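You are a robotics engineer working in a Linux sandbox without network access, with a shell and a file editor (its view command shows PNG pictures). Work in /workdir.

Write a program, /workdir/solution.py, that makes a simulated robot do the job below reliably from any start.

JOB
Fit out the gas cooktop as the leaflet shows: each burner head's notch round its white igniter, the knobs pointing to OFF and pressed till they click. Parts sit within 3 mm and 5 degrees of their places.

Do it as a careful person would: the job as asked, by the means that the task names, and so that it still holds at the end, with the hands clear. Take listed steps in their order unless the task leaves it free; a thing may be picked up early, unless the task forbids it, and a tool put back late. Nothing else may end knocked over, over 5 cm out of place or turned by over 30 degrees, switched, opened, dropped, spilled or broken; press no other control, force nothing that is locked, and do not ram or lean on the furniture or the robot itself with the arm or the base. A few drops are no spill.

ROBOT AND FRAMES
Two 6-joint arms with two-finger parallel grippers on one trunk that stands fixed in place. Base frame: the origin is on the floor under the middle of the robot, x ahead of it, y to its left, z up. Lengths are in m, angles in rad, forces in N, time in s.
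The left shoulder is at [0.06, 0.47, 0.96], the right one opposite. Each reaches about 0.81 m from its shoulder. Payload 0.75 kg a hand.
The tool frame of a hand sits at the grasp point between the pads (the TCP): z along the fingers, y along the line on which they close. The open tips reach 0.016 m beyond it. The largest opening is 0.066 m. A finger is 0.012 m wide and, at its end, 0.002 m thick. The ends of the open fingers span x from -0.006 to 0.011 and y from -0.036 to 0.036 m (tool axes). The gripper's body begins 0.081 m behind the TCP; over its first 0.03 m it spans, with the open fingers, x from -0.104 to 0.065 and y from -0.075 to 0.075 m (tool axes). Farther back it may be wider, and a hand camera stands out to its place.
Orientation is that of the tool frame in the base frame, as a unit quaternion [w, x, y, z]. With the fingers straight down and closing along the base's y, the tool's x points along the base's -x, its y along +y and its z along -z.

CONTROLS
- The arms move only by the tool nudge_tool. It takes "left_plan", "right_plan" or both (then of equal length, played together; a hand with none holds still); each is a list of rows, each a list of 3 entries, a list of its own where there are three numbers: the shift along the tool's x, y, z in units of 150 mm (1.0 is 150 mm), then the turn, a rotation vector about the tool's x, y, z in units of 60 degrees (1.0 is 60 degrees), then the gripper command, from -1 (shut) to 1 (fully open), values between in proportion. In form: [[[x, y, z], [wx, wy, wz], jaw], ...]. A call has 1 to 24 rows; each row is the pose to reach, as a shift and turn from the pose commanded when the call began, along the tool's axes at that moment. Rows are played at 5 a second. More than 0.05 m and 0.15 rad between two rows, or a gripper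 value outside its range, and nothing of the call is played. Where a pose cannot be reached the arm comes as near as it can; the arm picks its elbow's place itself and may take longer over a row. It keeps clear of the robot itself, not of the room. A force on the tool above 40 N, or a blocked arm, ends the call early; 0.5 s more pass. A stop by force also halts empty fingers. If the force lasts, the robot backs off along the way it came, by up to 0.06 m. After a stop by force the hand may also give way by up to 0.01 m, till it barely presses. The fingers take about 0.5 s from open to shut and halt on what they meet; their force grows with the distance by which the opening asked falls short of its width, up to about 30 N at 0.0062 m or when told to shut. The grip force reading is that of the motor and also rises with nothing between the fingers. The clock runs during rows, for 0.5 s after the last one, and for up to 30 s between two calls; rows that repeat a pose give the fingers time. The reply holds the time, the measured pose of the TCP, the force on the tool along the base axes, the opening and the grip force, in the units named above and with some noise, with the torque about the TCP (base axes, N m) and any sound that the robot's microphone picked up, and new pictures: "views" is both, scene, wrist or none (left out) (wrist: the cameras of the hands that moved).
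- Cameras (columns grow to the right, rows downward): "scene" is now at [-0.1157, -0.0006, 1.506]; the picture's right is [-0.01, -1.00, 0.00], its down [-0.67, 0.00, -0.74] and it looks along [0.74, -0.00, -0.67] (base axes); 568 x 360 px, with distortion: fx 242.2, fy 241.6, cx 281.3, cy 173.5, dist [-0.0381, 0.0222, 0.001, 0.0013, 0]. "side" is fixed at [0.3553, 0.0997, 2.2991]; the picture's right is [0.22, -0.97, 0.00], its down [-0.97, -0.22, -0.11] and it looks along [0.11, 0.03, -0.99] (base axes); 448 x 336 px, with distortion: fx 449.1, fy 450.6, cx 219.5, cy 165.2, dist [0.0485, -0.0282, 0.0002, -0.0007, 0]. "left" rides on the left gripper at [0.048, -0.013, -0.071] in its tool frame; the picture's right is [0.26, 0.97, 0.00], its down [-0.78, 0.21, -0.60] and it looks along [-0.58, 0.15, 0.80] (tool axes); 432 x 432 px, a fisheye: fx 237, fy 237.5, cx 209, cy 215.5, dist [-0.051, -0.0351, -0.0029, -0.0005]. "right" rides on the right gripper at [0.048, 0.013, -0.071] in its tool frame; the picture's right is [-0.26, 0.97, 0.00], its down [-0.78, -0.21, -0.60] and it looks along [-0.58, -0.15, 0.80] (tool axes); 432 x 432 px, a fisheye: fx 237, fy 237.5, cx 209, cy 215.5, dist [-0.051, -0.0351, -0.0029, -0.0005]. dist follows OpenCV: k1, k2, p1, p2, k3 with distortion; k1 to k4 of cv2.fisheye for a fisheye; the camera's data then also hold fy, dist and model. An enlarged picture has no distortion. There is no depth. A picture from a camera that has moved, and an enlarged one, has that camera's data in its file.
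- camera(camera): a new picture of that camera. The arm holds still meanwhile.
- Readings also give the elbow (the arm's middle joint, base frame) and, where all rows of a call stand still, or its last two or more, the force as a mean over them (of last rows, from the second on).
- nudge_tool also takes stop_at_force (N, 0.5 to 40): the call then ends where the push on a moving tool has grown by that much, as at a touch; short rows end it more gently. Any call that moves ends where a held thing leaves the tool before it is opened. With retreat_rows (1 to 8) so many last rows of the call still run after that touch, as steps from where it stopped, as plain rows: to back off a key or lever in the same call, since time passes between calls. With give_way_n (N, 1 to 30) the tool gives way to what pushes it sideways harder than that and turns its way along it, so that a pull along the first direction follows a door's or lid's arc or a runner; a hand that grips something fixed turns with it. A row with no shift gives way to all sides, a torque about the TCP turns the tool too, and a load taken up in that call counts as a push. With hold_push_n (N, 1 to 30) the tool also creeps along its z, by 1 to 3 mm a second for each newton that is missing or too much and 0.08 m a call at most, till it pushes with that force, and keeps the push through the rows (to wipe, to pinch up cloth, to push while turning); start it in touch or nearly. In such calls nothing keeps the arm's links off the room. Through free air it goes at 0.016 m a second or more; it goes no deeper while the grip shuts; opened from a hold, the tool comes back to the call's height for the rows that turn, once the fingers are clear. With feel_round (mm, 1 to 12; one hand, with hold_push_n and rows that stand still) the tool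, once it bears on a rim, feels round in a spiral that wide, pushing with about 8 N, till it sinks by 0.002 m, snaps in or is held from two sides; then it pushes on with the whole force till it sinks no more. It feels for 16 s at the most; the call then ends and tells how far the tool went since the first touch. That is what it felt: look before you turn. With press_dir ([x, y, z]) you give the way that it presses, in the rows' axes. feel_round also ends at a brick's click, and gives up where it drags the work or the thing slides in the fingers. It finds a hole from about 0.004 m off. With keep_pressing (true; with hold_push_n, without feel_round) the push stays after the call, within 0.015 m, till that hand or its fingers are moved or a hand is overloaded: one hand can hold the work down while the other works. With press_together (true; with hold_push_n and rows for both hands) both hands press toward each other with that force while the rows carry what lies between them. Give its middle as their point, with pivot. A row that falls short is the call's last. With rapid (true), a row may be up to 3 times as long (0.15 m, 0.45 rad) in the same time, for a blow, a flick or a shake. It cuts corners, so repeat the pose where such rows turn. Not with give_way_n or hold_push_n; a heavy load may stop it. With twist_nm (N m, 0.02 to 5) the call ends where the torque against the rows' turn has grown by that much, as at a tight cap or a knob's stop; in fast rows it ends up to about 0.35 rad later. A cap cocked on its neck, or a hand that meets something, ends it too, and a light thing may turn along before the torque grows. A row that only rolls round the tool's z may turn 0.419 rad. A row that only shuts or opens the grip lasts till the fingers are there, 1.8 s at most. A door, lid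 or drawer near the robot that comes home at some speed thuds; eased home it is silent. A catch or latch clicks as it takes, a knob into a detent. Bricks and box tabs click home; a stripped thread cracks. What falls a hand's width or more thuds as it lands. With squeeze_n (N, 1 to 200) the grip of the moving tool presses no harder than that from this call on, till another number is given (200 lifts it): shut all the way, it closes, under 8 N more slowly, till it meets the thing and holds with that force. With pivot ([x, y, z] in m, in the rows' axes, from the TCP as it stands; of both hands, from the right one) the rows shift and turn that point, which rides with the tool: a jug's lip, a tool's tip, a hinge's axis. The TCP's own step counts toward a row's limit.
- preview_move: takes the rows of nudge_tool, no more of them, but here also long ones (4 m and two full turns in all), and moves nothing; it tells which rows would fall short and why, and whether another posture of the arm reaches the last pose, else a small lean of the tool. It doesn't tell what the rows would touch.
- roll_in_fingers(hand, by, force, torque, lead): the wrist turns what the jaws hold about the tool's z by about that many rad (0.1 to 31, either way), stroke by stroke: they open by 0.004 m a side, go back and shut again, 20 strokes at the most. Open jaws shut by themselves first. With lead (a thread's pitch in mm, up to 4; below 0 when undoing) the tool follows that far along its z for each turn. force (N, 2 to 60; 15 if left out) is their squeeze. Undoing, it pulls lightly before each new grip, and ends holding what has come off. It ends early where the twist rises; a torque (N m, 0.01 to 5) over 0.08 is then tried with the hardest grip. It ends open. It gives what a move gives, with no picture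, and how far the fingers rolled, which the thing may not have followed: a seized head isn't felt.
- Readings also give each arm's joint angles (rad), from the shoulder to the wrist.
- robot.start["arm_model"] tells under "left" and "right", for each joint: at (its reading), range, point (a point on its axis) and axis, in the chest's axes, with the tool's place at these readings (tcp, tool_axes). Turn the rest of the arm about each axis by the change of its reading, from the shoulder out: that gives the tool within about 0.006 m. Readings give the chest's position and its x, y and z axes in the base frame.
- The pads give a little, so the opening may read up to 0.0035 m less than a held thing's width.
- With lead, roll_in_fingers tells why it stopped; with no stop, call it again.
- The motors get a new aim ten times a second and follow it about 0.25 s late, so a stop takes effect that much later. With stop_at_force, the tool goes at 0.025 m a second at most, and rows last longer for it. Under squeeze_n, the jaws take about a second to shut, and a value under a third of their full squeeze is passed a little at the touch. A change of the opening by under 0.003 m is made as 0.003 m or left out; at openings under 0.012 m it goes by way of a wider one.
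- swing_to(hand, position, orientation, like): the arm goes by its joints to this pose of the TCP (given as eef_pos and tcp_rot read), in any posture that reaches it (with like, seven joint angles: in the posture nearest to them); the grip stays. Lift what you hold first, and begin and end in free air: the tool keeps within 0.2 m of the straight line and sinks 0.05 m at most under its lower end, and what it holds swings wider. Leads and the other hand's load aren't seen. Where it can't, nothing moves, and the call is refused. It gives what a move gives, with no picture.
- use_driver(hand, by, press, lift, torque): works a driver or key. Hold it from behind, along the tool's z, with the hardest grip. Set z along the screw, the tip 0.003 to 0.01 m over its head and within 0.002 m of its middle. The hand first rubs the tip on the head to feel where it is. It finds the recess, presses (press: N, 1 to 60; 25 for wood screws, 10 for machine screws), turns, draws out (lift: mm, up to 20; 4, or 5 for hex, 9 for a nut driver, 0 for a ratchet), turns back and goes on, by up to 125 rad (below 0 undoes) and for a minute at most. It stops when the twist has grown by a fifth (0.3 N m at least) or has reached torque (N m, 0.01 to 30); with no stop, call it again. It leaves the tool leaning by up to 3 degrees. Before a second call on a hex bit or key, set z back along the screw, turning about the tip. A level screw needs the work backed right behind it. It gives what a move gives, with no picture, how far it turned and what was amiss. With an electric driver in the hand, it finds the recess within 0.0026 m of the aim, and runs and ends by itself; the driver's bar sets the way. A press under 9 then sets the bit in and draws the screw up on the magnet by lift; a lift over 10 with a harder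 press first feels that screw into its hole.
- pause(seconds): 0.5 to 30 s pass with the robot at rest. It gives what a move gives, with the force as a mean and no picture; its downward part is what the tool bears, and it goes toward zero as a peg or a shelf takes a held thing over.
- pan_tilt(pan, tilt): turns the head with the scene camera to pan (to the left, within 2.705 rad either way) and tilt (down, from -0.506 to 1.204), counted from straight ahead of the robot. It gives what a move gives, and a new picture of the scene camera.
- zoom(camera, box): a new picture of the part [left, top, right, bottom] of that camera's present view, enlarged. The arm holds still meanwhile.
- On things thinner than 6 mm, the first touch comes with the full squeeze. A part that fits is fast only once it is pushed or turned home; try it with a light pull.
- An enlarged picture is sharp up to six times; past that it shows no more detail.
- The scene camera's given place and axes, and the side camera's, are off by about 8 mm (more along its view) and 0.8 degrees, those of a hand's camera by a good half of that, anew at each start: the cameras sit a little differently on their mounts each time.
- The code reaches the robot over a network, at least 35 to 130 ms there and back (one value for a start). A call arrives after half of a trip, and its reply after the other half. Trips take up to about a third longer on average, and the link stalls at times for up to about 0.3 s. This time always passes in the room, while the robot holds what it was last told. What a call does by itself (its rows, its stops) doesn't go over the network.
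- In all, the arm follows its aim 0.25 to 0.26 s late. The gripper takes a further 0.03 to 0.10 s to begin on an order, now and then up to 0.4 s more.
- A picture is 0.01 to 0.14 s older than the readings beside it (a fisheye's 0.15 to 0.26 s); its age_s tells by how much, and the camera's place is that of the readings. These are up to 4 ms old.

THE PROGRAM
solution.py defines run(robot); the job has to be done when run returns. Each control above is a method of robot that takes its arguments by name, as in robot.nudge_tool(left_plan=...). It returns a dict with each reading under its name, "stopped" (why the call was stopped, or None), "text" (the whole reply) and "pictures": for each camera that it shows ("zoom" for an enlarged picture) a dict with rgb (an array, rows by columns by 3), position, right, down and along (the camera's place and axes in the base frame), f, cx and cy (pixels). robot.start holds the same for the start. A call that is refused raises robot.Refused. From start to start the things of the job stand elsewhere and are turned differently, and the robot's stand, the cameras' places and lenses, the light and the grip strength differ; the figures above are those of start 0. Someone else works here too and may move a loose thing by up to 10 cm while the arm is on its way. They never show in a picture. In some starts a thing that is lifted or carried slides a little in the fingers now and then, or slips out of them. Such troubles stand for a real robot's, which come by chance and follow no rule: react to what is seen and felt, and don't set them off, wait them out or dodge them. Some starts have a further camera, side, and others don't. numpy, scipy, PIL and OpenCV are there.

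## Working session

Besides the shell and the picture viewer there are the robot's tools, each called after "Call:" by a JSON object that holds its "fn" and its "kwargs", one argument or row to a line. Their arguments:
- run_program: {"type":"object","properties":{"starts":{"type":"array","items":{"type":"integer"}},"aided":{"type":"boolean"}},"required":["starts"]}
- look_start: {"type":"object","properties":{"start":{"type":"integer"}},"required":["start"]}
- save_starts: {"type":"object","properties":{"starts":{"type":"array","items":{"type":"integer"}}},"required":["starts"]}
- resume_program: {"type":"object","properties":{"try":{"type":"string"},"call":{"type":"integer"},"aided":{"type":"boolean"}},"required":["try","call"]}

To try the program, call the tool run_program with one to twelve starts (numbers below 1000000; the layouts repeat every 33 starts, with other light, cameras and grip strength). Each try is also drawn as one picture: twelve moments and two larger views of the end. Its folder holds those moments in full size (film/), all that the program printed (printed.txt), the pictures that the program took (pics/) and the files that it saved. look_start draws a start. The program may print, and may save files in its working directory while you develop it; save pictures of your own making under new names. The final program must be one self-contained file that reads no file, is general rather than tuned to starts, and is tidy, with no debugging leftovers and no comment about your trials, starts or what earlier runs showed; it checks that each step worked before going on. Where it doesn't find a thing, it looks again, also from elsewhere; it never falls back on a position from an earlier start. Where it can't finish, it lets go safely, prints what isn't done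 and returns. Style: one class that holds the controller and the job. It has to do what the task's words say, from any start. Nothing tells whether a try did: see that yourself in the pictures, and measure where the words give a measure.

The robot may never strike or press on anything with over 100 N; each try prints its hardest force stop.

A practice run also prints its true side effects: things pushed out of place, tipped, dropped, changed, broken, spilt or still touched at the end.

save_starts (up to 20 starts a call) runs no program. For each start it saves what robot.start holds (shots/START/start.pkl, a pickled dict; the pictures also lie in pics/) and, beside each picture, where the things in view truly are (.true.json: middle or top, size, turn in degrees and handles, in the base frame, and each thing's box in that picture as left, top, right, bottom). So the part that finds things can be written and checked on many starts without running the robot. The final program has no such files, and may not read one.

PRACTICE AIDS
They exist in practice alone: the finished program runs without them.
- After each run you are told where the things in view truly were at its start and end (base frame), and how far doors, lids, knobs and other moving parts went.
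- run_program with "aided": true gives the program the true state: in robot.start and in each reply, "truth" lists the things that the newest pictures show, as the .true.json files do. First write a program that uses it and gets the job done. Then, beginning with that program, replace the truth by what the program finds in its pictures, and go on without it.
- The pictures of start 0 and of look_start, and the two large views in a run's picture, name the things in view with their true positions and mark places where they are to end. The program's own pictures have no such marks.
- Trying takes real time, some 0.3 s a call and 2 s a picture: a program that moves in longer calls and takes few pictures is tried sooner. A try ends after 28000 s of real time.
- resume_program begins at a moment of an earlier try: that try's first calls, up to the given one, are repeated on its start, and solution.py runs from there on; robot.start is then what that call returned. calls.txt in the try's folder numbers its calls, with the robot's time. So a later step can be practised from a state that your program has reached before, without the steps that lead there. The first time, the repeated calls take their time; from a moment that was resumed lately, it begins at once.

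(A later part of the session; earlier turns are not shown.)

```bash
cd /workdir; cat src/f_plan.py src/h_job.py
```

```text
    # ------------------------------------------------------------ planning

    def goal_poses(self, part):
        """The poses in which a part is in its place."""
        return self.hob @ part.place @ turn('z', np.arange(0, 6.28, part.shape.period or 15 * DEG))

    def rate(self, hand, shape, poses, maps, wanted=slice(None), seating=False):
        """Cost of each hold on a part at each of the poses; infinite where the arm falls short or would touch."""
        tools = poses[:, None] @ shape.holds[wanted]
        q = inverse(hand, np.array([tools, shift(z=shape.clear + 0.02) @ tools]))
        room = joint_room(q).min(0)
        strain = shoulder_strain(hand, tools, poses[:, None], shape.weight)
        usable = (room > 0) & (strain < MAX_STRAIN) & (tools[..., 1, 3] - HAND * tools[..., 1, 2] > -0.47)
        fingers, body = hand_points(shape.opening)
        fingers = fingers[fingers[:, 2] < (0.01 if seating else 0.02)]
        tight = [self.clearance(heights, tools[usable], points) for heights, points in zip(maps, (fingers, body, fingers))]
        cost = np.full(room.shape, np.inf)
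        cost[usable] = (0.25 / (room[usable] + 0.06) + 0.6 * q[0][usable][:, 3] ** 2 + 0.05 * q[0][usable][:, 5] ** 2
                        + np.where((tight[0] > -0.0005) & (tight[1] > 0.008), 0, np.inf)
                        + 1.5 * (tight[2] < -0.0005) + 1.0 * (tight[1] < 0.02) + 40 * np.maximum(strain[usable] - 0.9, 0))
        full = np.full((len(poses), len(shape.holds)), np.inf)
        full[:, wanted] = cost + shape.effort[wanted] / 2
        return full

    def maps_without(self, part, more=(), care=1.0):
        """Height maps with the margins that the fingers need, that the gripper's body needs and that is welcome."""
        return [self.height_map(care * margin, part, more=more) - 0.003 * (1 - care) for margin in (0.003, 0.01, 0.009)]

    def free_spots(self, part, heights, hands, briefly=True):
        """Poses in which a part can be put down, in groups that differ only in their turn; those that the hands
        reach best come first. Briefly, it may also lie on the cooktop's plate."""
        shape, plate = part.shape, self.hob[2, 3]
        spots = grid(np.arange(0.26, 0.85, 0.01), np.arange(-0.4, 0.8, 0.01))
        spots = spots[np.argsort(np.max([np.abs(distance_of(hand, spots) - 0.42) for hand in hands], 0))]
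        feet, groups = circle(0.7 * shape.radius / MM, 0, count=12)[:, :2], []
        footprint = grid(span(0.082, 0.0164), span(0.082, 0.0164), [0.0]) if shape is GRATE else shape.sole
        for spot in np.vstack([part.pose[:2, 3], spots]):
            if len(groups) == 30:
                break
            if any(norm(spot - group[0, :2, 3]) < 0.018 for group in groups):
                continue
            raised = briefly and shape is not GRATE and (np.abs(apply(inv(self.hob), np.r_[spot, 0][None])[0, :2]) < [0.105, 0.2]).all()
            pose = flat(*spot, plate if raised else plate - PLATE * MM, yaw_of(part.pose))
            if raised or self.table.find_simplex(spot + feet).min() >= 0:
                poses = pose @ turn('z', np.arange(0, 360, 15) * DEG)
                poses = poses[self.clearance(heights, poses, footprint) > -0.001]
                groups += [poses] * (len(poses) > 0)
        return groups

    @staticmethod
    def cheapest(action, part, hand, shape, poses, costs):
        where, hold = np.unravel_index(np.argmin(costs), costs.shape)
        return Record(action=action, cost=costs[where, hold], part=part, hand=hand, index=hold, hold=shape.holds[hold],
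                      target=poses[where])

    def plan(self, part, keep_free=(), care=1.0):
        """The cheapest next move toward a part's place: right there, or to where it can be taken anew. With solids
        whose room is to be kept free, it is only set aside."""
        shape, goals, maps = part.shape, self.goal_poses(part), self.maps_without(part, care=care)
        take = {hand: self.rate(hand, shape, part.pose[None], maps)[0] for hand in HANDS}
        give = {hand: 1.5 * self.rate(hand, shape, goals, maps, seating=True) for hand in HANDS}
        if self.held:
            points = np.vstack(hand_points(shape.opening))
            apart = apply(part.pose @ shape.holds, points)[..., 1].min(1) - apply(self.tool('right'), points)[:, 1].max()
            return self.cheapest(self.seat, part, 'left', shape, goals,
                                 take['left'] + give['left'] + np.where(apart > 0.008, 0, np.inf))
        moves = [self.cheapest(self.seat, part, hand, shape, goals, take[hand] + give[hand]) for hand in HANDS]
        if shape is GRATE:
            moves += self.grate_detours(part, take, give, maps)
        elif keep_free:
            onward = give['left'].min(0) if np.isfinite(give['left']).any() else shape.effort
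            moves = moves[:1] + self.stopovers(part, take, {'left': onward}, self.maps_without(part, keep_free), False)
            moves[0].cost = np.inf
        elif min(move.cost for move in moves) > min(give[hand].min() for hand in HANDS) + 6 or tilt_of(part.pose) > 6 * DEG:
            for move in moves:
                move.cost += 20 * (tilt_of(part.pose) > 6 * DEG)
            moves += self.stopovers(part, take, {hand: give[hand].min(0) for hand in HANDS}, maps)
        move = min(moves, key=lambda move: move.cost)
        return self.plan(part, care=0.3) if np.isinf(move.cost) and care == 1 and not keep_free else move

    def stopovers(self, part, take, onward, maps, briefly=True):
        """Moves to free spots, given the cost of each hold where the part lies and at its place."""
        shape, moves = part.shape, []
        hands = {min(costs, key=lambda hand: costs[hand].min()) for costs in (take, onward)}
        for poses in self.free_spots(part, maps[2], hands, briefly):
            wanted = {hand: np.isfinite(np.minimum(take[hand], onward.get(hand, np.inf))) for hand in HANDS}
            there = {hand: self.rate(hand, shape, poses, maps, wanted[hand]) for hand in HANDS}
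            rest = np.min([(there[hand] + onward[hand]).min(1) for hand in onward], 0)[:, None]
            moves += [self.cheapest(self.put_down, part, hand, shape, poses, 0.6 * (take[hand] + there[hand]) + rest + 3)
                      for hand in HANDS]
        return moves

    def grate_detours(self, part, take, give, maps):
        """The right hand may pass a grate to the left one, and either may first slide it to where it can be lifted."""
        x, y, yaw = grid(np.arange(0.38, 0.53, 0.02), [-0.04, -0.02, 0.0, 0.02], np.arange(4) * np.pi / 2).T
        meetings = flat(x, y, self.hob[2, 3] + 0.055, yaw)
        toward_left = (meetings[:, None] @ GRATE.holds)[..., 1, 2]
        answer = (self.rate('left', GRATE, meetings, maps) + np.where(toward_left < -0.69, give['left'].min(0), np.inf)).min(1)
        answer += 3 * (self.clearance(maps[0], meetings, GRATE.sole) < 0.045)
        answer += sum(2 * (self.table.find_simplex(np.c_[x - inside, y]) < 0) for inside in (0, 0.02, 0.04))
        offer = self.rate('right', GRATE, meetings, maps) + np.where(toward_left > 0.69, 20 + answer[:, None], np.inf)
        moves = [self.cheapest(self.pass_over, part, 'right', GRATE, meetings, take['right'] + offer)]
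        if part.pose[2, 3] < self.hob[2, 3] - 0.03:
            for hand, onward in zip(HANDS, (give['left'].min(0), offer.min(0))):
                length, angle = grid(np.arange(0, 0.16, 0.015), span(40, 10) * DEG).T
                way = np.outer(toward_shoulder(hand, part.pose[:3, 3]), length)
                poses, halfway = (shift(*way * share) @ part.pose @ turn('z', angle * share) for share in (1, 0.5))
                touching = np.minimum(*(self.clearance(maps[0], T, GRATE.sole) for T in (poses, halfway))) < -0.001
                rest = (self.rate(hand, GRATE, poses, maps) + onward).min(1) + 10 * length + 4 * angle ** 2 + 20 * touching
                costs = self.rate(hand, FRAME_HANDLE, poses, maps) + self.rate(hand, FRAME_HANDLE, part.pose[None], maps)
                moves.append(self.cheapest(self.slide, part, hand, FRAME_HANDLE, poses, costs / 2 + rest[:, None] + 60))
        return moves

    def next_part(self):
        """The leaflet's first part that is not yet fitted; of a pair, the one whose place is nearer."""
        for pair in zip(self.parts[::2], self.parts[1::2]):
            left_over = [part for part in pair if not part.fitted]
            if left_over:
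                return min(left_over, key=lambda part: distance_of('left', (self.hob @ part.place)[:3, 3]))
        return None

    # ------------------------------------------------------------ sliding the cooktop

    def slid(self, point, way):
        """The cooktop's pose after a point of it has been drawn or pushed along a way; off centre, it turns too."""
        lever = np.cross(point - self.hob[:3, 3], way)[2] / norm(way) / 0.175
        share = 1 / (1 + lever ** 2)
        return nudged(self.hob, np.r_[share * way, 0, 0, share * norm(way) * lever / 0.175])

    def shortfall(self, part, hob):
        """By how much the cooktop stands too far off for a part; the knobs have to be within reach over the grates."""
        parts = [part] + self.parts[-2:] * (part.shape is GRATE)
        return max(distance_of('left', (hob @ other.place)[:3, 3]) for other in parts) - part.shape.reach

    def plan_tow(self, part):
        """Where to take hold of the cooktop and which way to draw it: by the farthest stem within easy reach,
        else by the small burner."""
        stems = sorted(self.hob @ shift(*np.transpose(STEMS) * MM), key=lambda T: -distance_of('left', T[:3, 3]))
        places = stems + [self.hob @ shift(*np.array(BURNERS['small']) * MM)]
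        for place, handle, most in zip(places, (STEM_HANDLE, STEM_HANDLE, BURNER_HANDLE), (0.11, 0.045, 0.07)):
            point = place[:3, 3]
            for way in np.outer(np.arange(0.012, most, 0.003), toward_shoulder('left', point)):
                if self.shortfall(part, self.slid(point, way)) < -0.006 - max(0, part.shape.reach - 0.71):
                    break
            costs = self.rate('left', handle, np.array([place, shift(*way) @ place]), self.maps_without(None)).sum(0)
            if distance_of('left', point) < 0.705 and np.isfinite(costs.min()):
                return point, way, handle, inv(self.hob) @ place @ handle.holds[np.argmin(costs)]
        raise RuntimeError('the cooktop is out of reach')

    def tow(self, part):
        """Draws the cooktop near enough for a part, after setting aside what lies in its way."""
        hand, (point, way, handle, hold) = 'left', self.plan_tow(part)
        swept = [(COOKTOP.solids, self.slid(point, share * way)) for share in (0.5, 1)]
        for other in self.parts:
            if other.pose is not None and not other.fitted and other.shape.radius < 0.05:
                if self.clearance(self.height_map(0.002, other, False, swept), other.pose, other.shape.sole) < -0.035:
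                    move = self.plan(other, swept)
                    if np.isfinite(move.cost):
                        return self.carry_out(move)
        self.park('right')
        self.travel(hand, within_reach(hand, shift(z=0.045) @ self.hob @ hold), handle.opening)
        self.locate_hob(self.hand_view(hand))
        self.settle(hand, self.hob @ hold, finger_tips(handle.opening), 0.0015, 0.025)
        self.shut_on(hand, 'cooktop', handle.width, 200)
        self.glide(hand, way * (1 + 0.005 / norm(way)), 0.003)
        self.relax(hand)
        return self.start_over()

    def is_displaced(self):
        off = gap(self.hob, self.hob_home)
        return norm(off[:2]) > 0.042 and off[0] < -0.01

    def push_back(self):
        """Pushes the cooktop by its near edge toward where it stood; near a corner, where it gives more easily."""
        hand, rim, pushes = 'left', COOKTOP.edges[:, :3], []
        for side, azimuth, lean, length in grid(span(0.21, 0.035), wrap(yaw_of(self.hob), np.pi) + np.arange(-40, 11, 10) * DEG,
                                                np.array([12, 20, 32]) * DEG, np.arange(0.02, 0.14, 0.01)):
            point = (self.hob @ shift(-0.135 * np.sign(self.hob[0, 0]), side, -0.024))[:3, 3]
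            direction = turn('z', azimuth)[:3, 0]
            start = shift(*point - 0.025 * direction) @ aim(azimuth, lean) @ shift(z=-0.016)
            after = self.slid(point, length * direction)
            off, beyond = gap(after, self.hob_home), (apply(after, rim).max(0) - apply(self.hob_home, rim).max(0))[0]
            central = abs(np.cross(point - self.hob[:3, 3], direction)[2]) < 0.14
            room = joint_room(inverse(hand, np.array([start, shift(*(length + 0.027) * direction) @ start]))).min()
            cost = norm(off[:2]) + 0.08 * abs(off[5]) + 3 * max(0, beyond + 0.005) + central - min(room, 0)
            pushes.append((cost + 0.02 * abs(azimuth - azimuth_of(hand, point)) + 0.02 * abs(lean - 20 * DEG), start, direction, length))
        _, start, direction, length = min(pushes, key=lambda push: push[0])
        self.park('right')
        self.travel(hand, shift(z=0.08) @ start, 0.0)
        self.glide(hand, np.array([0, 0, -0.08]), 0.01)
        self.glide(hand, (length + 0.027) * direction, 0.003)
        self.glide(hand, -0.03 * direction)
        self.start_over()

    # ------------------------------------------------------------ the job

    def still_holding(self):
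        hand, width = self.held.hand, self.held.part.shape.width
        self.set_jaw(hand, 0.0)
        return self.opening(hand) > 0.5 * width

    def withdraw(self, hand):
        if not self.parked[hand]:
            if self.tool(hand)[2, 3] < TABLE + 0.2:
                self.set_jaw(hand, min(self.opening(hand) + 0.016, MAX_OPENING), squeeze_n=200)
                self.rise(hand, 0.06)
            try:
                self.swing_home(hand)
            except self.robot.Refused:
                self.park(hand)

    def let_go_of_all(self):
        """Puts down what is still in the fingers and takes both arms out of the way."""
        if self.held:
            hand, part, last = self.held.hand, self.held.part, self.load_pose()
            self.withdraw(HANDS[hand == 'left'])
            if self.still_holding():
                self.get_rid()
            else:
                self.held, part.pose, part.last = None, None, last
        for hand in HANDS:
            self.withdraw(hand)

    def start_over(self):
        self.let_go_of_all()
        self.survey()

    def advance(self):
        """Makes the next move; tells whether there was one to make."""
        part = self.next_part()
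        if self.hob_home is None:
            self.calibrate()
        elif part is None and self.pushes < 5 and self.is_displaced():
            self.pushes += 1
            self.push_back()
        elif not self.reviewed:
            self.review()
            self.reviewed = True
        elif part is None:
            return False
        elif part.pose is None:
            self.look_for(part)
        elif not self.held and self.shortfall(part, self.hob) > 0:
            self.tow(part)
        else:
            self.carry_out(self.plan(part))
            self.reviewed = self.next_part() is not None
        return True

    def work(self):
        """Makes move after move, with a fresh look at everything after each setback; then clears the hands."""
        setbacks, unsure = [], True
        for _ in range(MAX_MOVES):
            try:
                if unsure:
                    self.start_over()
                unsure = False
                if not self.advance():
                    break
            except self.troubles as trouble:
                print('Setback:', trouble)
                setbacks.append((str(trouble), sum(part.fitted for part in self.parts)))
                unsure, self.reviewed = True, False
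                if len(setbacks) == MAX_SETBACKS or setbacks.count(setbacks[-1]) == 4:
                    break
        for _ in range(3):
            try:
                self.let_go_of_all()
                break
            except self.troubles as trouble:
                print('Setback:', trouble)
        left_over = [part.shape.name for part in self.parts if not part.fitted]
        print('Not fitted: ' + ', '.join(left_over) if left_over else 'The cooktop is fitted out.')


def run(robot):
    CooktopFitter(robot).work()
```

```bash
cd /workdir; cat src/g_handle.py; cat dev/t_harness.py dev/t_b.py dev/t_d.py
```

```text
    # ------------------------------------------------------------ handling

    def refresh(self, hand, part, wide):
        """Finds a loose part with the hand's camera and notes its pose; tells how far that has changed."""
        before, askew = part.pose, bool(self.held) or tilt_of(part.pose) > 1.5 * DEG
        fit = self.locate_part(self.hand_view(hand), part, before, wide, askew)
        if fit.support < 0.5:
            self.doubt(part)
            raise RuntimeError(f'the {part.shape.name} is not where it was')
        part.pose = fit.pose if askew else flat(*fit.pose[:3, 3], yaw_of(fit.pose))
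        if not part.shape.period:
            part.pose = part.pose @ turn('z', yaw_of(inv(part.pose) @ before))
        return gap(part.pose, before)

    def grasp(self, move):
        """Shuts the fingers on the part; gives up before touching it if it lies otherwise than was planned for."""
        hand, part, shape = move.hand, move.part, move.part.shape
        tips = finger_tips(shape.opening)
        depth = shape.height - apply(move.hold, tips)[:, 2].min() + 0.008
        if not self.held:
            self.park(HANDS[hand == 'left'])
        self.travel(hand, within_reach(hand, shift(z=depth + 0.03) @ part.pose @ move.hold), shape.opening)
        goal = min(self.goal_poses(part), key=lambda T: norm(gap(T, part.pose)))
        if norm(gap(goal, part.pose)[:3]) < 0.012 and shape is not KNOB:
            if self.inspect(hand, part, inv(self.hob) @ goal):
                return False
            move.hold = shift(z=0.002 * shape.name.endswith('cap')) @ move.hold
        change = self.refresh(hand, part, 0.012)
        if norm(change[:3]) > 0.009 or norm(change[3:]) > 8 * DEG:
            return False
        self.settle(hand, shift(z=depth) @ part.pose @ move.hold, tips, 0.002)
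        self.refresh(hand, part, 0.0045)
        self.settle(hand, part.pose @ move.hold, tips, 0.0012, depth)
        self.shut_on(hand, shape.name, shape.width, shape.squeeze)
        return True

    def shut_on(self, hand, name, width, squeeze):
        self.set_jaw(hand, 0.0, squeeze_n=squeeze)
        if not -0.005 < self.opening(hand) - width < 0.004:
            raise RuntimeError(f'the fingers missed the {name}')

    def release(self, hand, opening):
        self.set_jaw(hand, opening, squeeze_n=200)
        self.rise(hand, 0.035)
        self.set_jaw(hand, opening)

    def lift(self, move):
        """Takes up the grasped part, from where it lies or from the other hand."""
        hand, part, giver = move.hand, move.part, self.held
        grip = inv(self.tool(hand)) @ part.pose
        grip[1, 3] = inv(move.hold)[1, 3]
        if giver:
            self.set_jaw(giver.hand, part.shape.opening)
        self.held = Record(part=part, hand=hand, grip=grip, index=move.index)
        if giver:
            self.set_jaw(hand, 0.0)
            self.release(giver.hand, part.shape.opening)
            self.park(giver.hand)
        else:
            self.draw_out(hand, part)
            self.rise(hand, 0.02 + (part.shape.clear if part.pose[2, 3] > self.hob[2, 3] - 0.01 else 0))
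        self.look_at_load()

    def draw_out(self, hand, part):
        """Draws a part that lies under the plate's edge or under a grate's bar into the open."""
        ways = grid(span(0.06, 0.004), span(0.06, 0.004))
        covered = self.clearance(self.height_map(0.004, part, False), shift(*ways.T) @ part.pose, part.shape.sole) < -0.03
        way = ways[np.argmin(norm(ways, axis=1) + covered)]
        if norm(way) > 0.002:
            self.glide(hand, np.r_[way, 0.003])

    def hanging_grip(self):
        """The grip at its worst: a grate may swing down about the pads until its frame lies against the fingers."""
        if self.held.part.shape is not GRATE:
            return self.held.grip
        hold, pad = GRATE.holds[self.held.index], shift(0.003, 0, 0.011)
        return pad @ turn('y', 77 * DEG - np.arccos(-hold[2, 2])) @ inv(pad) @ inv(hold)

    def load_pose(self):
        return self.tool(self.held.hand) @ self.held.grip

    def look_at_load(self, with_hob=False):
        view = self.hand_view(self.held.hand)
        if self.locate_held(view).support < 0.45:
            raise RuntimeError(f'the {self.held.part.shape.name} does not show in the fingers')
        if with_hob:
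            self.locate_hob(view)

    def carry(self, target):
        """Takes the held part, no higher than needed, round the shoulder to the target pose or above it."""
        hand, shape = self.held.hand, self.held.part.shape
        start, end = self.tool(hand), target @ inv(self.held.grip)
        heights, with_leaflet = self.height_map(0.012, leaflet=False), self.height_map(0.012)
        points = np.vstack([apply(self.held.grip, shape.sole), *hand_points(shape.width),
                            apply(self.hanging_grip(), shape.sole) + 0.008 * end[2, :3]])
        share, steps = np.linspace(0, 1, 25), np.abs(np.arange(25)[:, None] - np.arange(25))
        polar = np.array([(azimuth_of(hand, T[:3, 3]), distance_of(hand, T[:3, 3])) for T in (start, end)])
        azimuth, distance = (polar[0] + (polar[1] - polar[0]) * share[:, None]).T
        turned = wrap(yaw_of(target) - yaw_of(self.load_pose()))
        options = []
        for angle, bow in grid([turned, turned - np.sign(turned) * 2 * np.pi], [0, 0.03, 0.07, -0.04]):
            path = turn('z', angle * (share - 1)) @ end
            out = distance - bow * np.sin(np.pi * share)
            path[:, :2, 3] = SHOULDER[hand][:2] + out[:, None] * np.c_[np.cos(azimuth), np.sin(azimuth)]
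            needed = end[2, 3] + 0.012 - self.clearance(heights, path, points)
            needed[0], needed[-1] = start[2, 3], max(end[2, 3], needed[-1] * (shape is GRATE))
            path[:, 2, 3] = (needed - 0.008 * np.maximum(steps - 2, 0)).max(1)
            path = within_reach(hand, path)
            q, strain = inverse(hand, path), shoulder_strain(hand, path, path @ self.held.grip, shape.weight).max()
            options.append(((np.abs(np.diff(q, axis=0)).max(1) ** 2).sum() + 5 * max(0, 0.05 - joint_room(q[1:-1]).min())
                            + 0.05 * (self.clearance(with_leaflet, path, points) < 0).sum() + 20 * max(0, strain - MAX_STRAIN)
                            + 5 * path[:, 2, 3].mean(), path))
        path = min(options, key=lambda option: option[0])[1]
        length = max(norm(np.diff(path[:, :3, 3], axis=0), axis=1).sum() / 0.025, abs(turned) / 0.12)
        path = path[np.unique(np.linspace(0, 24, int(length) + 2).round().astype(int))]
        self.play(hand, [path[0], *path, path[-1], path[-1]])

    def hover(self, target, height, tolerance):
        """Settles the held part so far above a pose."""
        shape, grip = self.held.part.shape, self.held.grip
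        self.settle(self.held.hand, shift(z=height) @ target @ inv(grip), apply(grip, shape.pegs), tolerance)

    def lower(self, target, beyond):
        """Takes the held part straight down, so far past the height of the target pose."""
        return self.glide(self.held.hand, np.array([0, 0, target[2, 3] - self.load_pose()[2, 3] - beyond]), 0.004)

    def let_go(self):
        hand, part = self.held.hand, self.held.part
        self.relax(hand)
        self.held, part.pose = None, self.load_pose()
        self.release(hand, part.shape.opening)

    def can_bring(self, target):
        """Whether the arm can put the part into that pose as it now sits in the fingers."""
        tool = target @ inv(self.held.grip)
        return joint_room(inverse(self.held.hand, tool)) > -0.06 and tool[2, 2] < -np.cos(60 * DEG)

    def lay_down(self, target):
        """If the part has swung by more than the arm can make up for, it is set on its low edge and rolled level."""
        hand, part, first = self.held.hand, self.held.part, target
        level = inv(part.shape.holds[self.held.index])
        if not self.can_bring(target):
            swung = target @ inv(level) @ self.held.grip
            feet = apply(swung, part.shape.bottom)
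            low = feet[:, 2] < feet[:, 2].min() + 0.002
            first = shift(*(apply(target, part.shape.bottom) - feet)[low].mean(0)) @ swung
        self.carry(shift(z=0.025) @ first)
        if first is target:
            self.hover(target, 0.012, 0.002)
        self.lower(first, 0.001)
        if first is not target:
            self.glide(hand, gap(target @ inv(level), self.tool(hand))[:3])
            self.held.grip = level
        self.let_go()
        part.pose = target

    def get_rid(self):
        """Lays the held part on a free spot nearby, or else on whatever is under it."""
        hand, part = self.held.hand, self.held.part
        if self.locate_held(self.hand_view(hand)).support < 0.45:
            self.held.grip = self.hanging_grip()
        self.rise(hand, 0.03)
        maps, part.pose = self.maps_without(part), self.load_pose()
        for margin in (0.03, 0.018, 0.009):
            poses = np.vstack(self.free_spots(part, self.height_map(margin), [hand]) or [np.zeros((0, 4, 4))])
            costs = self.rate(hand, part.shape, poses, maps, [self.held.index]).min(1)
            if np.isfinite(costs).any():
                return self.lay_down(poses[np.argmin(costs + 10 * norm(poses[:, :2, 3] - part.pose[:2, 3], axis=1))])
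        self.glide(hand, np.array([0, 0, -self.clearance(maps[0], part.pose, part.shape.bottom)]), 0.004)
        return self.let_go()

    def put_down(self, move):
        self.lift(move)
        self.lay_down(move.target)

    def pass_over(self, move):
        """Holds a grate out to the left hand, which takes it by the opposite prong."""
        self.lift(move)
        self.carry(move.target)
        self.set_jaw(move.hand, 0.0)
        self.look_at_load()
        move.part.pose = self.load_pose()

    def slide(self, move):
        """Slides a grate along the table."""
        hand, part = move.hand, move.part
        way, hold = gap(move.target, part.pose), inv(part.pose) @ self.target[hand]
        self.play(hand, [nudged(part.pose, way * share) @ hold for share in np.linspace(0, 1, 18)])
        self.relax(hand)
        there = self.tool(hand) @ inv(hold)
        part.pose = flat(*there[:2, 3], part.pose[2, 3], yaw_of(there))
        self.release(hand, part.shape.opening)
        self.refresh(hand, part, 0.012)

    def press_home(self, hand):
        """Presses down in short steps until the knob clicks."""
        return any(self.glide(hand, np.array([0, 0, -0.003])).get('heard') == 'snap' for _ in range(7))

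    def height_over(self, goal):
        return self.load_pose()[2, 3] - (self.hob @ goal)[2, 3]

    def insert(self, goal, aside):
        """Lowers the held part into its pose on the cooktop; tells whether it went in."""
        hand, shape = self.held.hand, self.held.part.shape
        if not self.can_bring(self.hob @ goal):
            raise RuntimeError(f'the {shape.name} has swung in the fingers')
        self.hover(self.hob @ goal, shape.clear + 0.01, 0.002)
        self.look_at_load(True)
        outward = self.target[hand][:3, 2] * [1, 1, 0]
        outward = outward / norm(outward) if shape is RING else -toward_shoulder(hand, self.target[hand][:3, 3])
        self.hover(shift(*outward * (aside - 0.003 * (shape is RING))) @ self.hob @ goal, shape.depth + 0.004, 0.0007)
        if shape is KNOB:
            self.lower(self.hob @ goal, 0.006 - shape.depth)
            if self.height_over(goal) > shape.depth - 0.002:
                return False
        reply = self.lower(self.hob @ goal, 0.001)
        if shape is RING:
            self.glide(hand, 0.005 * outward, 0.002)
        if shape is KNOB:
            return self.height_over(goal) < 0.008 and (reply.get('heard') == 'snap' or self.press_home(hand))
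        if 0.0015 < self.height_over(goal) < 0.0065:
            self.glide(hand, np.array([0, 0, -0.003]))
        return self.height_over(goal) < max(0.6 * shape.depth, 0.0025)

    def seat(self, move):
        self.lift(move)
        hand, part, shape = move.hand, move.part, move.part.shape
        goal = inv(self.hob) @ move.target
        self.carry(shift(z=shape.clear + 0.015) @ move.target)
        for attempt, aside in enumerate((0, -0.0015, 0.001, 0)):
            if attempt:
                self.relax(hand)
                self.rise(hand, shape.clear + 0.012)
                self.set_jaw(hand, 0.0)
            self.look_at_load(True)
            home = self.insert(goal, aside)
            if home:
                break
        if shape is KNOB and not home:
            raise RuntimeError('the knob does not go on its stem')
        self.let_go()
        if home:
            self.inspect(hand, part, goal)

    def inspect(self, hand, part, goal):
        """Notes where the hand's camera shows the part, and tells whether that is its pose on the cooktop.
        A head has some play, and its cap goes where the head is."""
        view = self.hand_view(hand)
        view.in_hand = [(part.shape.solids, self.hob @ goal)]
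        hob = self.locate_hob(view).pose
        fit = self.locate_part(view, part, hob @ goal, 0.009, True)
        if fit.support < 0.4:
            part.pose, part.last = None, part.pose
            raise RuntimeError(f'the {part.shape.name} does not show in its place')
        error = untwist(inv(hob @ goal) @ fit.pose)
        lifted = error[2] + part.shape.radius * norm(error[3:5])
        part.fitted = norm(error[:2]) < 0.0028 and lifted < 0.003 and abs(error[5]) < 3.5 * DEG
        part.pose = goal if part.fitted else self.hob @ inv(hob) @ fit.pose
        for head, cap in zip(self.parts[2:4], self.parts[4:6]):
            if head is part and part.fitted:
                cap.place[:2, 3] = (inv(hob) @ fit.pose)[:2, 3]
        return part.fitted

    def review(self):
        """Inspects the uppermost part on each burner and stem anew; what has been knocked has to be done again."""
        for index, part in reversed(list(enumerate(self.parts))):
            covered = any(other.fitted and norm(other.place[:2, 3] - part.place[:2, 3]) < 0.02
                          for other in self.parts[index + 1:])
            if part.fitted and not covered:
                goal = part.pose
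                hand = self.look_down((self.hob @ goal @ shift(z=part.shape.height))[:3, 3], 0.05)
                part.pose, part.fitted = self.hob @ goal, False
                self.inspect(hand, part, goal)

    def carry_out(self, move):
        if np.isinf(move.cost):
            if not self.held:
                self.doubt(move.part)
                self.look_for(move.part)
            raise RuntimeError(f'the {move.part.shape.name} is out of reach')
        if self.grasp(move):
            move.action(move)


import pickle, time, os, sys, traceback
np.set_printoptions(precision=1, suppress=True, linewidth=200)
LOG=open('log.txt','w',buffering=1)
def log(*a): print(*a,file=LOG)
SHAPES={s.name:s for s,_ in STEPS}
def fmt(v): return '[%s | %s]'%(' '.join('%.1f'%x for x in v[:3]*1e3),' '.join('%.1f'%x for x in v[3:]/DEG))
class Dev(CooktopFitter):
    n=0; npic=0; truth=None
    def call(s,control,**kw):
        r=CooktopFitter.call(s,control,**kw); s.n+=1
        if r.get('truth'):
            s.truth=r['truth']
            for t in s.truth:
                if t['name']=='gas cooktop': s.known={'hob':t}
        if r.get('stopped'): log(s.n,'STOP',r['stopped'])
        extra=[l for l in r.get('text','').split('\n') if l and 'joints allow' not in l and not l.startswith(('left_','right_','clock','chest','head pan','truth'))]
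        if extra and control not in('camera','zoom','pan_tilt'): log(s.n,'TEXT',' / '.join(extra)[:300])
        return r
    def state(s):
        d=dict(vars(s)); d.pop('robot'); d.pop('troubles'); d['reading']={k:v for k,v in s.reading.items() if k!='pictures'}
        d['parts']=[dict(vars(p),shape=p.shape.name) for p in s.parts]; d['held']=s.held and dict(vars(s.held),part=[i for i,p in enumerate(s.parts) if p is s.held.part][0])
        return d
    def restore(s,d):
        vars(s).update(d); s.leaflet=d['leaflet'] if 'leaflet' in d else flat(*s.hob[:3,3],0); s.parts=[Record(**dict(p,shape=SHAPES[p['shape']])) for p in d['parts']]
        for p in s.parts: vars(p).setdefault('last',None)
        if not isinstance(s.table,Delaunay) and s.table is not None: s.table=Delaunay(grid(*s.table.T))
        s.held=d['held'] and Record(**dict(d['held'],part=s.parts[d['held']['part']]))
    def mark(s,name=''):
        pickle.dump(s.state(),open(f'state_{s.n}.pkl','wb')); log('=== MARK',s.n,name,'t',s.reading['clock'],'cpu',round(time.process_time()))
    def resume(s):
        if s.robot.start['clock']<1: return False
        import glob
        st=s.robot.start; key=lambda r: np.r_[r['left_eef_pos'],r['right_eef_pos'],r['left_joint angles'],r['right_joint angles'],r['clock']*1e-3]
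        fs=sorted(glob.glob('/workdir/runs/*/state_*.pkl'),reverse=True); log('start',st['clock'],st['left_eef_pos'],len(fs),os.getcwd())
        ds=[pickle.load(open(f,'rb')) for f in fs]; e=[norm(key(d['reading'])-key(st)) for d in ds]; i=int(np.argmin(e))
        s.restore(ds[i]); s.target=ds[i].get('target',{h:s.tool(h) for h in HANDS}); s.n=int(fs[i].split('_')[-1][:-4]); log('resumed',fs[i],e[i]); return True
    def hand_view(s,hand,picture=None,reading=None):
        if picture is None:
            picture=s.call('camera',camera=hand)['pictures'][hand]
            pickle.dump((hand,picture,s.state()),open(f'view_{s.n}.pkl','wb'))
        v=CooktopFitter.hand_view(s,hand,picture,reading); v.rgb=picture['rgb']; v.n=s.n; v.im=np.array(v.rgb,np.uint8).copy(); return v
    def draw(s,v,shape,T,col,E=None):
        E=visible_edges(v,shape,T) if E is None else E
        for u in project(v,apply(T,E[:,:3])): cv2.circle(v.im,(int(u[0]*16),int(u[1]*16)),9,col,-1,cv2.LINE_AA,4)
        cv2.imwrite(f'fit_{v.n:04d}.png',v.im[...,::-1])
    def locate_hob(s,v):
        H=s.hob; f=CooktopFitter.locate_hob(s,v); log(s.n,' hob',fmt(untwist(inv(H)@f.pose)),'sup %.2f %d'%(f.support,f.count)); s.draw(v,COOKTOP,f.pose,(0,255,0),s.hob_edges(v,f.pose)); return f
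    def locate_part(s,v,part,expected,*a,**k):
        f=CooktopFitter.locate_part(s,v,part,expected,*a,**k); s.error=untwist(inv(expected)@f.pose); log(s.n,' part',part.shape.name,fmt(gap(f.pose,expected)),'sup %.2f %d'%(f.support,f.count)); s.draw(v,part.shape,f.pose,(255,0,255)); return f
    def locate_held(s,v):
        g=s.held.grip; f=CooktopFitter.locate_held(s,v); log(s.n,' held',fmt(gap(inv(v.tool)@f.pose,g)),'sup %.2f %d'%(f.support,f.count),'tilt %.1f'%(tilt_of(f.pose)/DEG),'op',s.opening(s.held.hand)); s.draw(v,s.held.part.shape,f.pose,(255,0,255)); return f
    def miss(s,hand,T,points):
        e=CooktopFitter.miss(s,hand,T,points); log(s.n,'   miss',e[np.argmax(norm(e,axis=1))]*1e3,'F',s.reading[hand+'_wrist_force']); return e
    def scene_view(s):
        v=CooktopFitter.scene_view(s); pickle.dump((v,s.state()),open(f'scene_{s.n}.pkl','wb')); return v

    def rel(s,goal,tag=''):
        f=s.look_at_load(True); hand=s.held.hand
        log(s.n,'  >>',tag,'part vs goal',fmt(gap(s.tool(hand)@s.held.grip,s.hob@goal)),'cmd-read',fmt(gap(s.command[hand],s.read_pose(hand))),'F',s.reading[hand+'_wrist_force'])
    def zoomat(s,h,point,half,name):
        v=CooktopFitter.hand_view(s,h); u=project(v,point); box=[int(u[0]-half),int(u[1]-half),int(u[0]+half),int(u[1]+half)]
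        r=s.call('zoom',camera=h,box=box); p=r['pictures']['zoom']; cv2.imwrite(name+'.png',np.array(p['rgb'])[...,::-1])
        base=camera_pose(s.call('camera',camera=h)['pictures'][h]); pose=v.pose@inv(base)@camera_pose(p)
        pickle.dump((p,pose,s.state()),open(name+'.pkl','wb'))

    known={}
    def true_error(s,part):
        """Truth: the part against its place, in the cooktop's axes."""
        if not s.truth: return None
        hob=s.known.get('hob'); name=part.shape.name
        ts=[t for t in s.truth if name in t['name'] and not (name=='knob' and 'bezel' in t['name'])]
        if not ts or not hob: return None
        H=flat(*hob['centre'][:2],0.786,(hob['yaw']+90)*DEG); G=H@part.place
        t=min(ts,key=lambda t:norm(np.array(t['centre'])-G[:3,3])); e=(np.array(t['centre'])-G[:3,3]-[0,0,t['size'][2]/2])@H[:3,:3]
        dy=wrap((t['yaw']-hob['yaw'])*DEG,part.shape.period)/DEG if part.shape.period else 0
        return '(%.1f %.1f %.1f tilt %s yaw %.0f)'%(*(e*1e3),t['tilt'],dy)
    def carry_out(s,b):
        log('PLAN',[i for i,p in enumerate(s.parts) if p is b.part][0],b.part.shape.name,b.hand,'lean %.0f cost %.1f'%(np.arccos(-b.hold[2,2])/DEG,b.cost),b.action.__name__,b.part.pose[:3,3]*1e3,b.target[:3,3]*1e3); CooktopFitter.carry_out(s,b)
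    def plan_tow(s,p):
        r=CooktopFitter.plan_tow(s,p); log('PLAN tow',r[0]*1e3,r[1]*1e3); return r
    def survey(s):
        H=s.hob; CooktopFitter.survey(s); log(s.n,'SURVEY',H is not None and fmt(gap(s.hob,H)),'missing',[p.shape.name for p in s.parts if p.pose is None])
    def lift(s,m):
        CooktopFitter.lift(s,m); log(s.n,'LIFTED grip vs plan',fmt(gap(s.held.grip,inv(m.hold))))
    def inspect(s,hand,part,goal):
        e=CooktopFitter.inspect(s,hand,part,goal); log(s.n,'INSPECT',part.shape.name,'ok' if e else 'BAD',fmt(s.error),'TRUE',s.true_error(part)); return e
    def insert(s,goal,aside):
        e=CooktopFitter.insert(s,goal,aside); log(s.n,'INSERT',s.held.part.shape.name,e,fmt(untwist(inv(s.hob@goal)@s.load_pose())),'TRUE',s.true_error(s.held.part)); return e
    def lower(s,target,beyond):
        h=s.held.hand; a=gap(s.tool(h)@s.held.grip,target); r=CooktopFitter.lower(s,target,beyond)
        log(s.n,' lower',fmt(a),'->',fmt(gap(s.tool(h)@s.held.grip,target)),'F',r[h+'_wrist_force']); return r
    def relax(s,h):
        a=s.tool(h); F=s.reading[h+'_wrist_force']; CooktopFitter.relax(s,h); log(s.n,' relax',F,'->',s.reading[h+'_wrist_force'],fmt(gap(s.tool(h),a)))

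    def advance(s):
        r=CooktopFitter.advance(s); s.mark(); return r
    skip=False
    def start_over(s):
        if s.skip: s.skip=False; return
        CooktopFitter.start_over(s); s.mark('over')
    def assign(s,fits,parts):
        CooktopFitter.assign(s,fits,parts)
        if s.hob_home is not None:
            for p in parts: log(s.n,'FOUND',p.shape.name,p.pose is not None and (p.pose[:3,3]*1e3,round(tilt_of(p.pose)/DEG)),[(round(f.score,2),*(f.pose[:3,3]*1e3).round().astype(int).tolist()) for f in sorted(fits,key=lambda f:-f.score) if f.shape is p.shape][:4],'TRUE',[(t['centre'],t['tilt']) for t in s.truth or [] if p.shape.name in t['name']])
NOTES=[]; _print=print
def print(*a,**k):
    if k: return _print(*a,**k)
    log('PRINT',*a); NOTES.append(' '.join(map(str,a)).replace('Setback: ','')[:60])
    if sys.exc_info()[0] is ValueError: traceback.print_exc(file=LOG)
def run(robot):
    s=Dev(robot)
    try:
        s.skip=s.resume() and not s.held; s.reviewed=not s.held; s.work()
        s.scene_view(); log('END',[s.true_error(p) for p in s.parts])
    except Exception as e: traceback.print_exc(file=LOG); NOTES.append('EXC '+repr(e)[:80])
    _print(NOTES)
class Stress(Dev):
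    rng=None; dropping=False; drops=0; skipped=()
    def carry(s,target):
        if s.rng is None: s.rng=np.random.default_rng(int(abs(s.hob_home[0,3])*1e6)+SEED)
        s.dropping=s.drops<DROPS and s.rng.random()<CHANCE
        Dev.carry(s,target)
    def play(s,hand,poses,opening=None,**o):
        if not s.dropping: return Dev.play(s,hand,poses,opening,**o)
        s.dropping=False; s.drops+=1; k=int(s.rng.integers(3,len(poses))); part=s.held.part
        Dev.play(s,hand,poses[:k]); T=s.load_pose()
        Dev.play(s,hand,poses[k:k+2],min(s.opening(hand)+0.004,MAX_OPENING),squeeze_n=200); s.call('pause',seconds=1.0)
        s.dropped=part; log(s.n,'DROP',part.shape.name,k,len(poses),T[:3,3]*1e3); raise RuntimeError('dev drop %d'%s.drops)
    dropped=None
    def still_holding(s):
        r=Dev.still_holding(s); log(s.n,'STILL',r,s.opening(s.held.hand)); return r
    def survey(s):
        Dev.survey(s); p=s.dropped; s.dropped=None
        if p is not None:
            ts=[t for t in s.truth if p.shape.name in t['name'] and not (p.shape.name=='knob' and 'bezel' in t['name'])]
            log(s.n,'LANDED',[(t['centre'],t['tilt']) for t in ts])
            if any(t['tilt']>60 or t['centre'][2]<0.7 for t in ts):
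                for q in s.parts:
                    if q is p or (p.shape.brass and q.shape.name==p.shape.name.replace('head','cap')):
                        q.fitted,q.pose=True,q.place; s.skipped+=(id(q),); log('SKIPPED',q.shape.name)
    def inspect(s,hand,part,goal):
        if id(part) in s.skipped: part.fitted,part.pose=True,goal; return True
        return Dev.inspect(s,hand,part,goal)
SEED,DROPS,CHANCE=1,5,0.3
def run(robot):
    s=Stress(robot)
    try:
        s.work()
        s.scene_view(); log('END',[s.true_error(p) for p in s.parts])
    except Exception as e: traceback.print_exc(file=LOG); NOTES.append('EXC '+repr(e)[:80])
    _print(NOTES)
```

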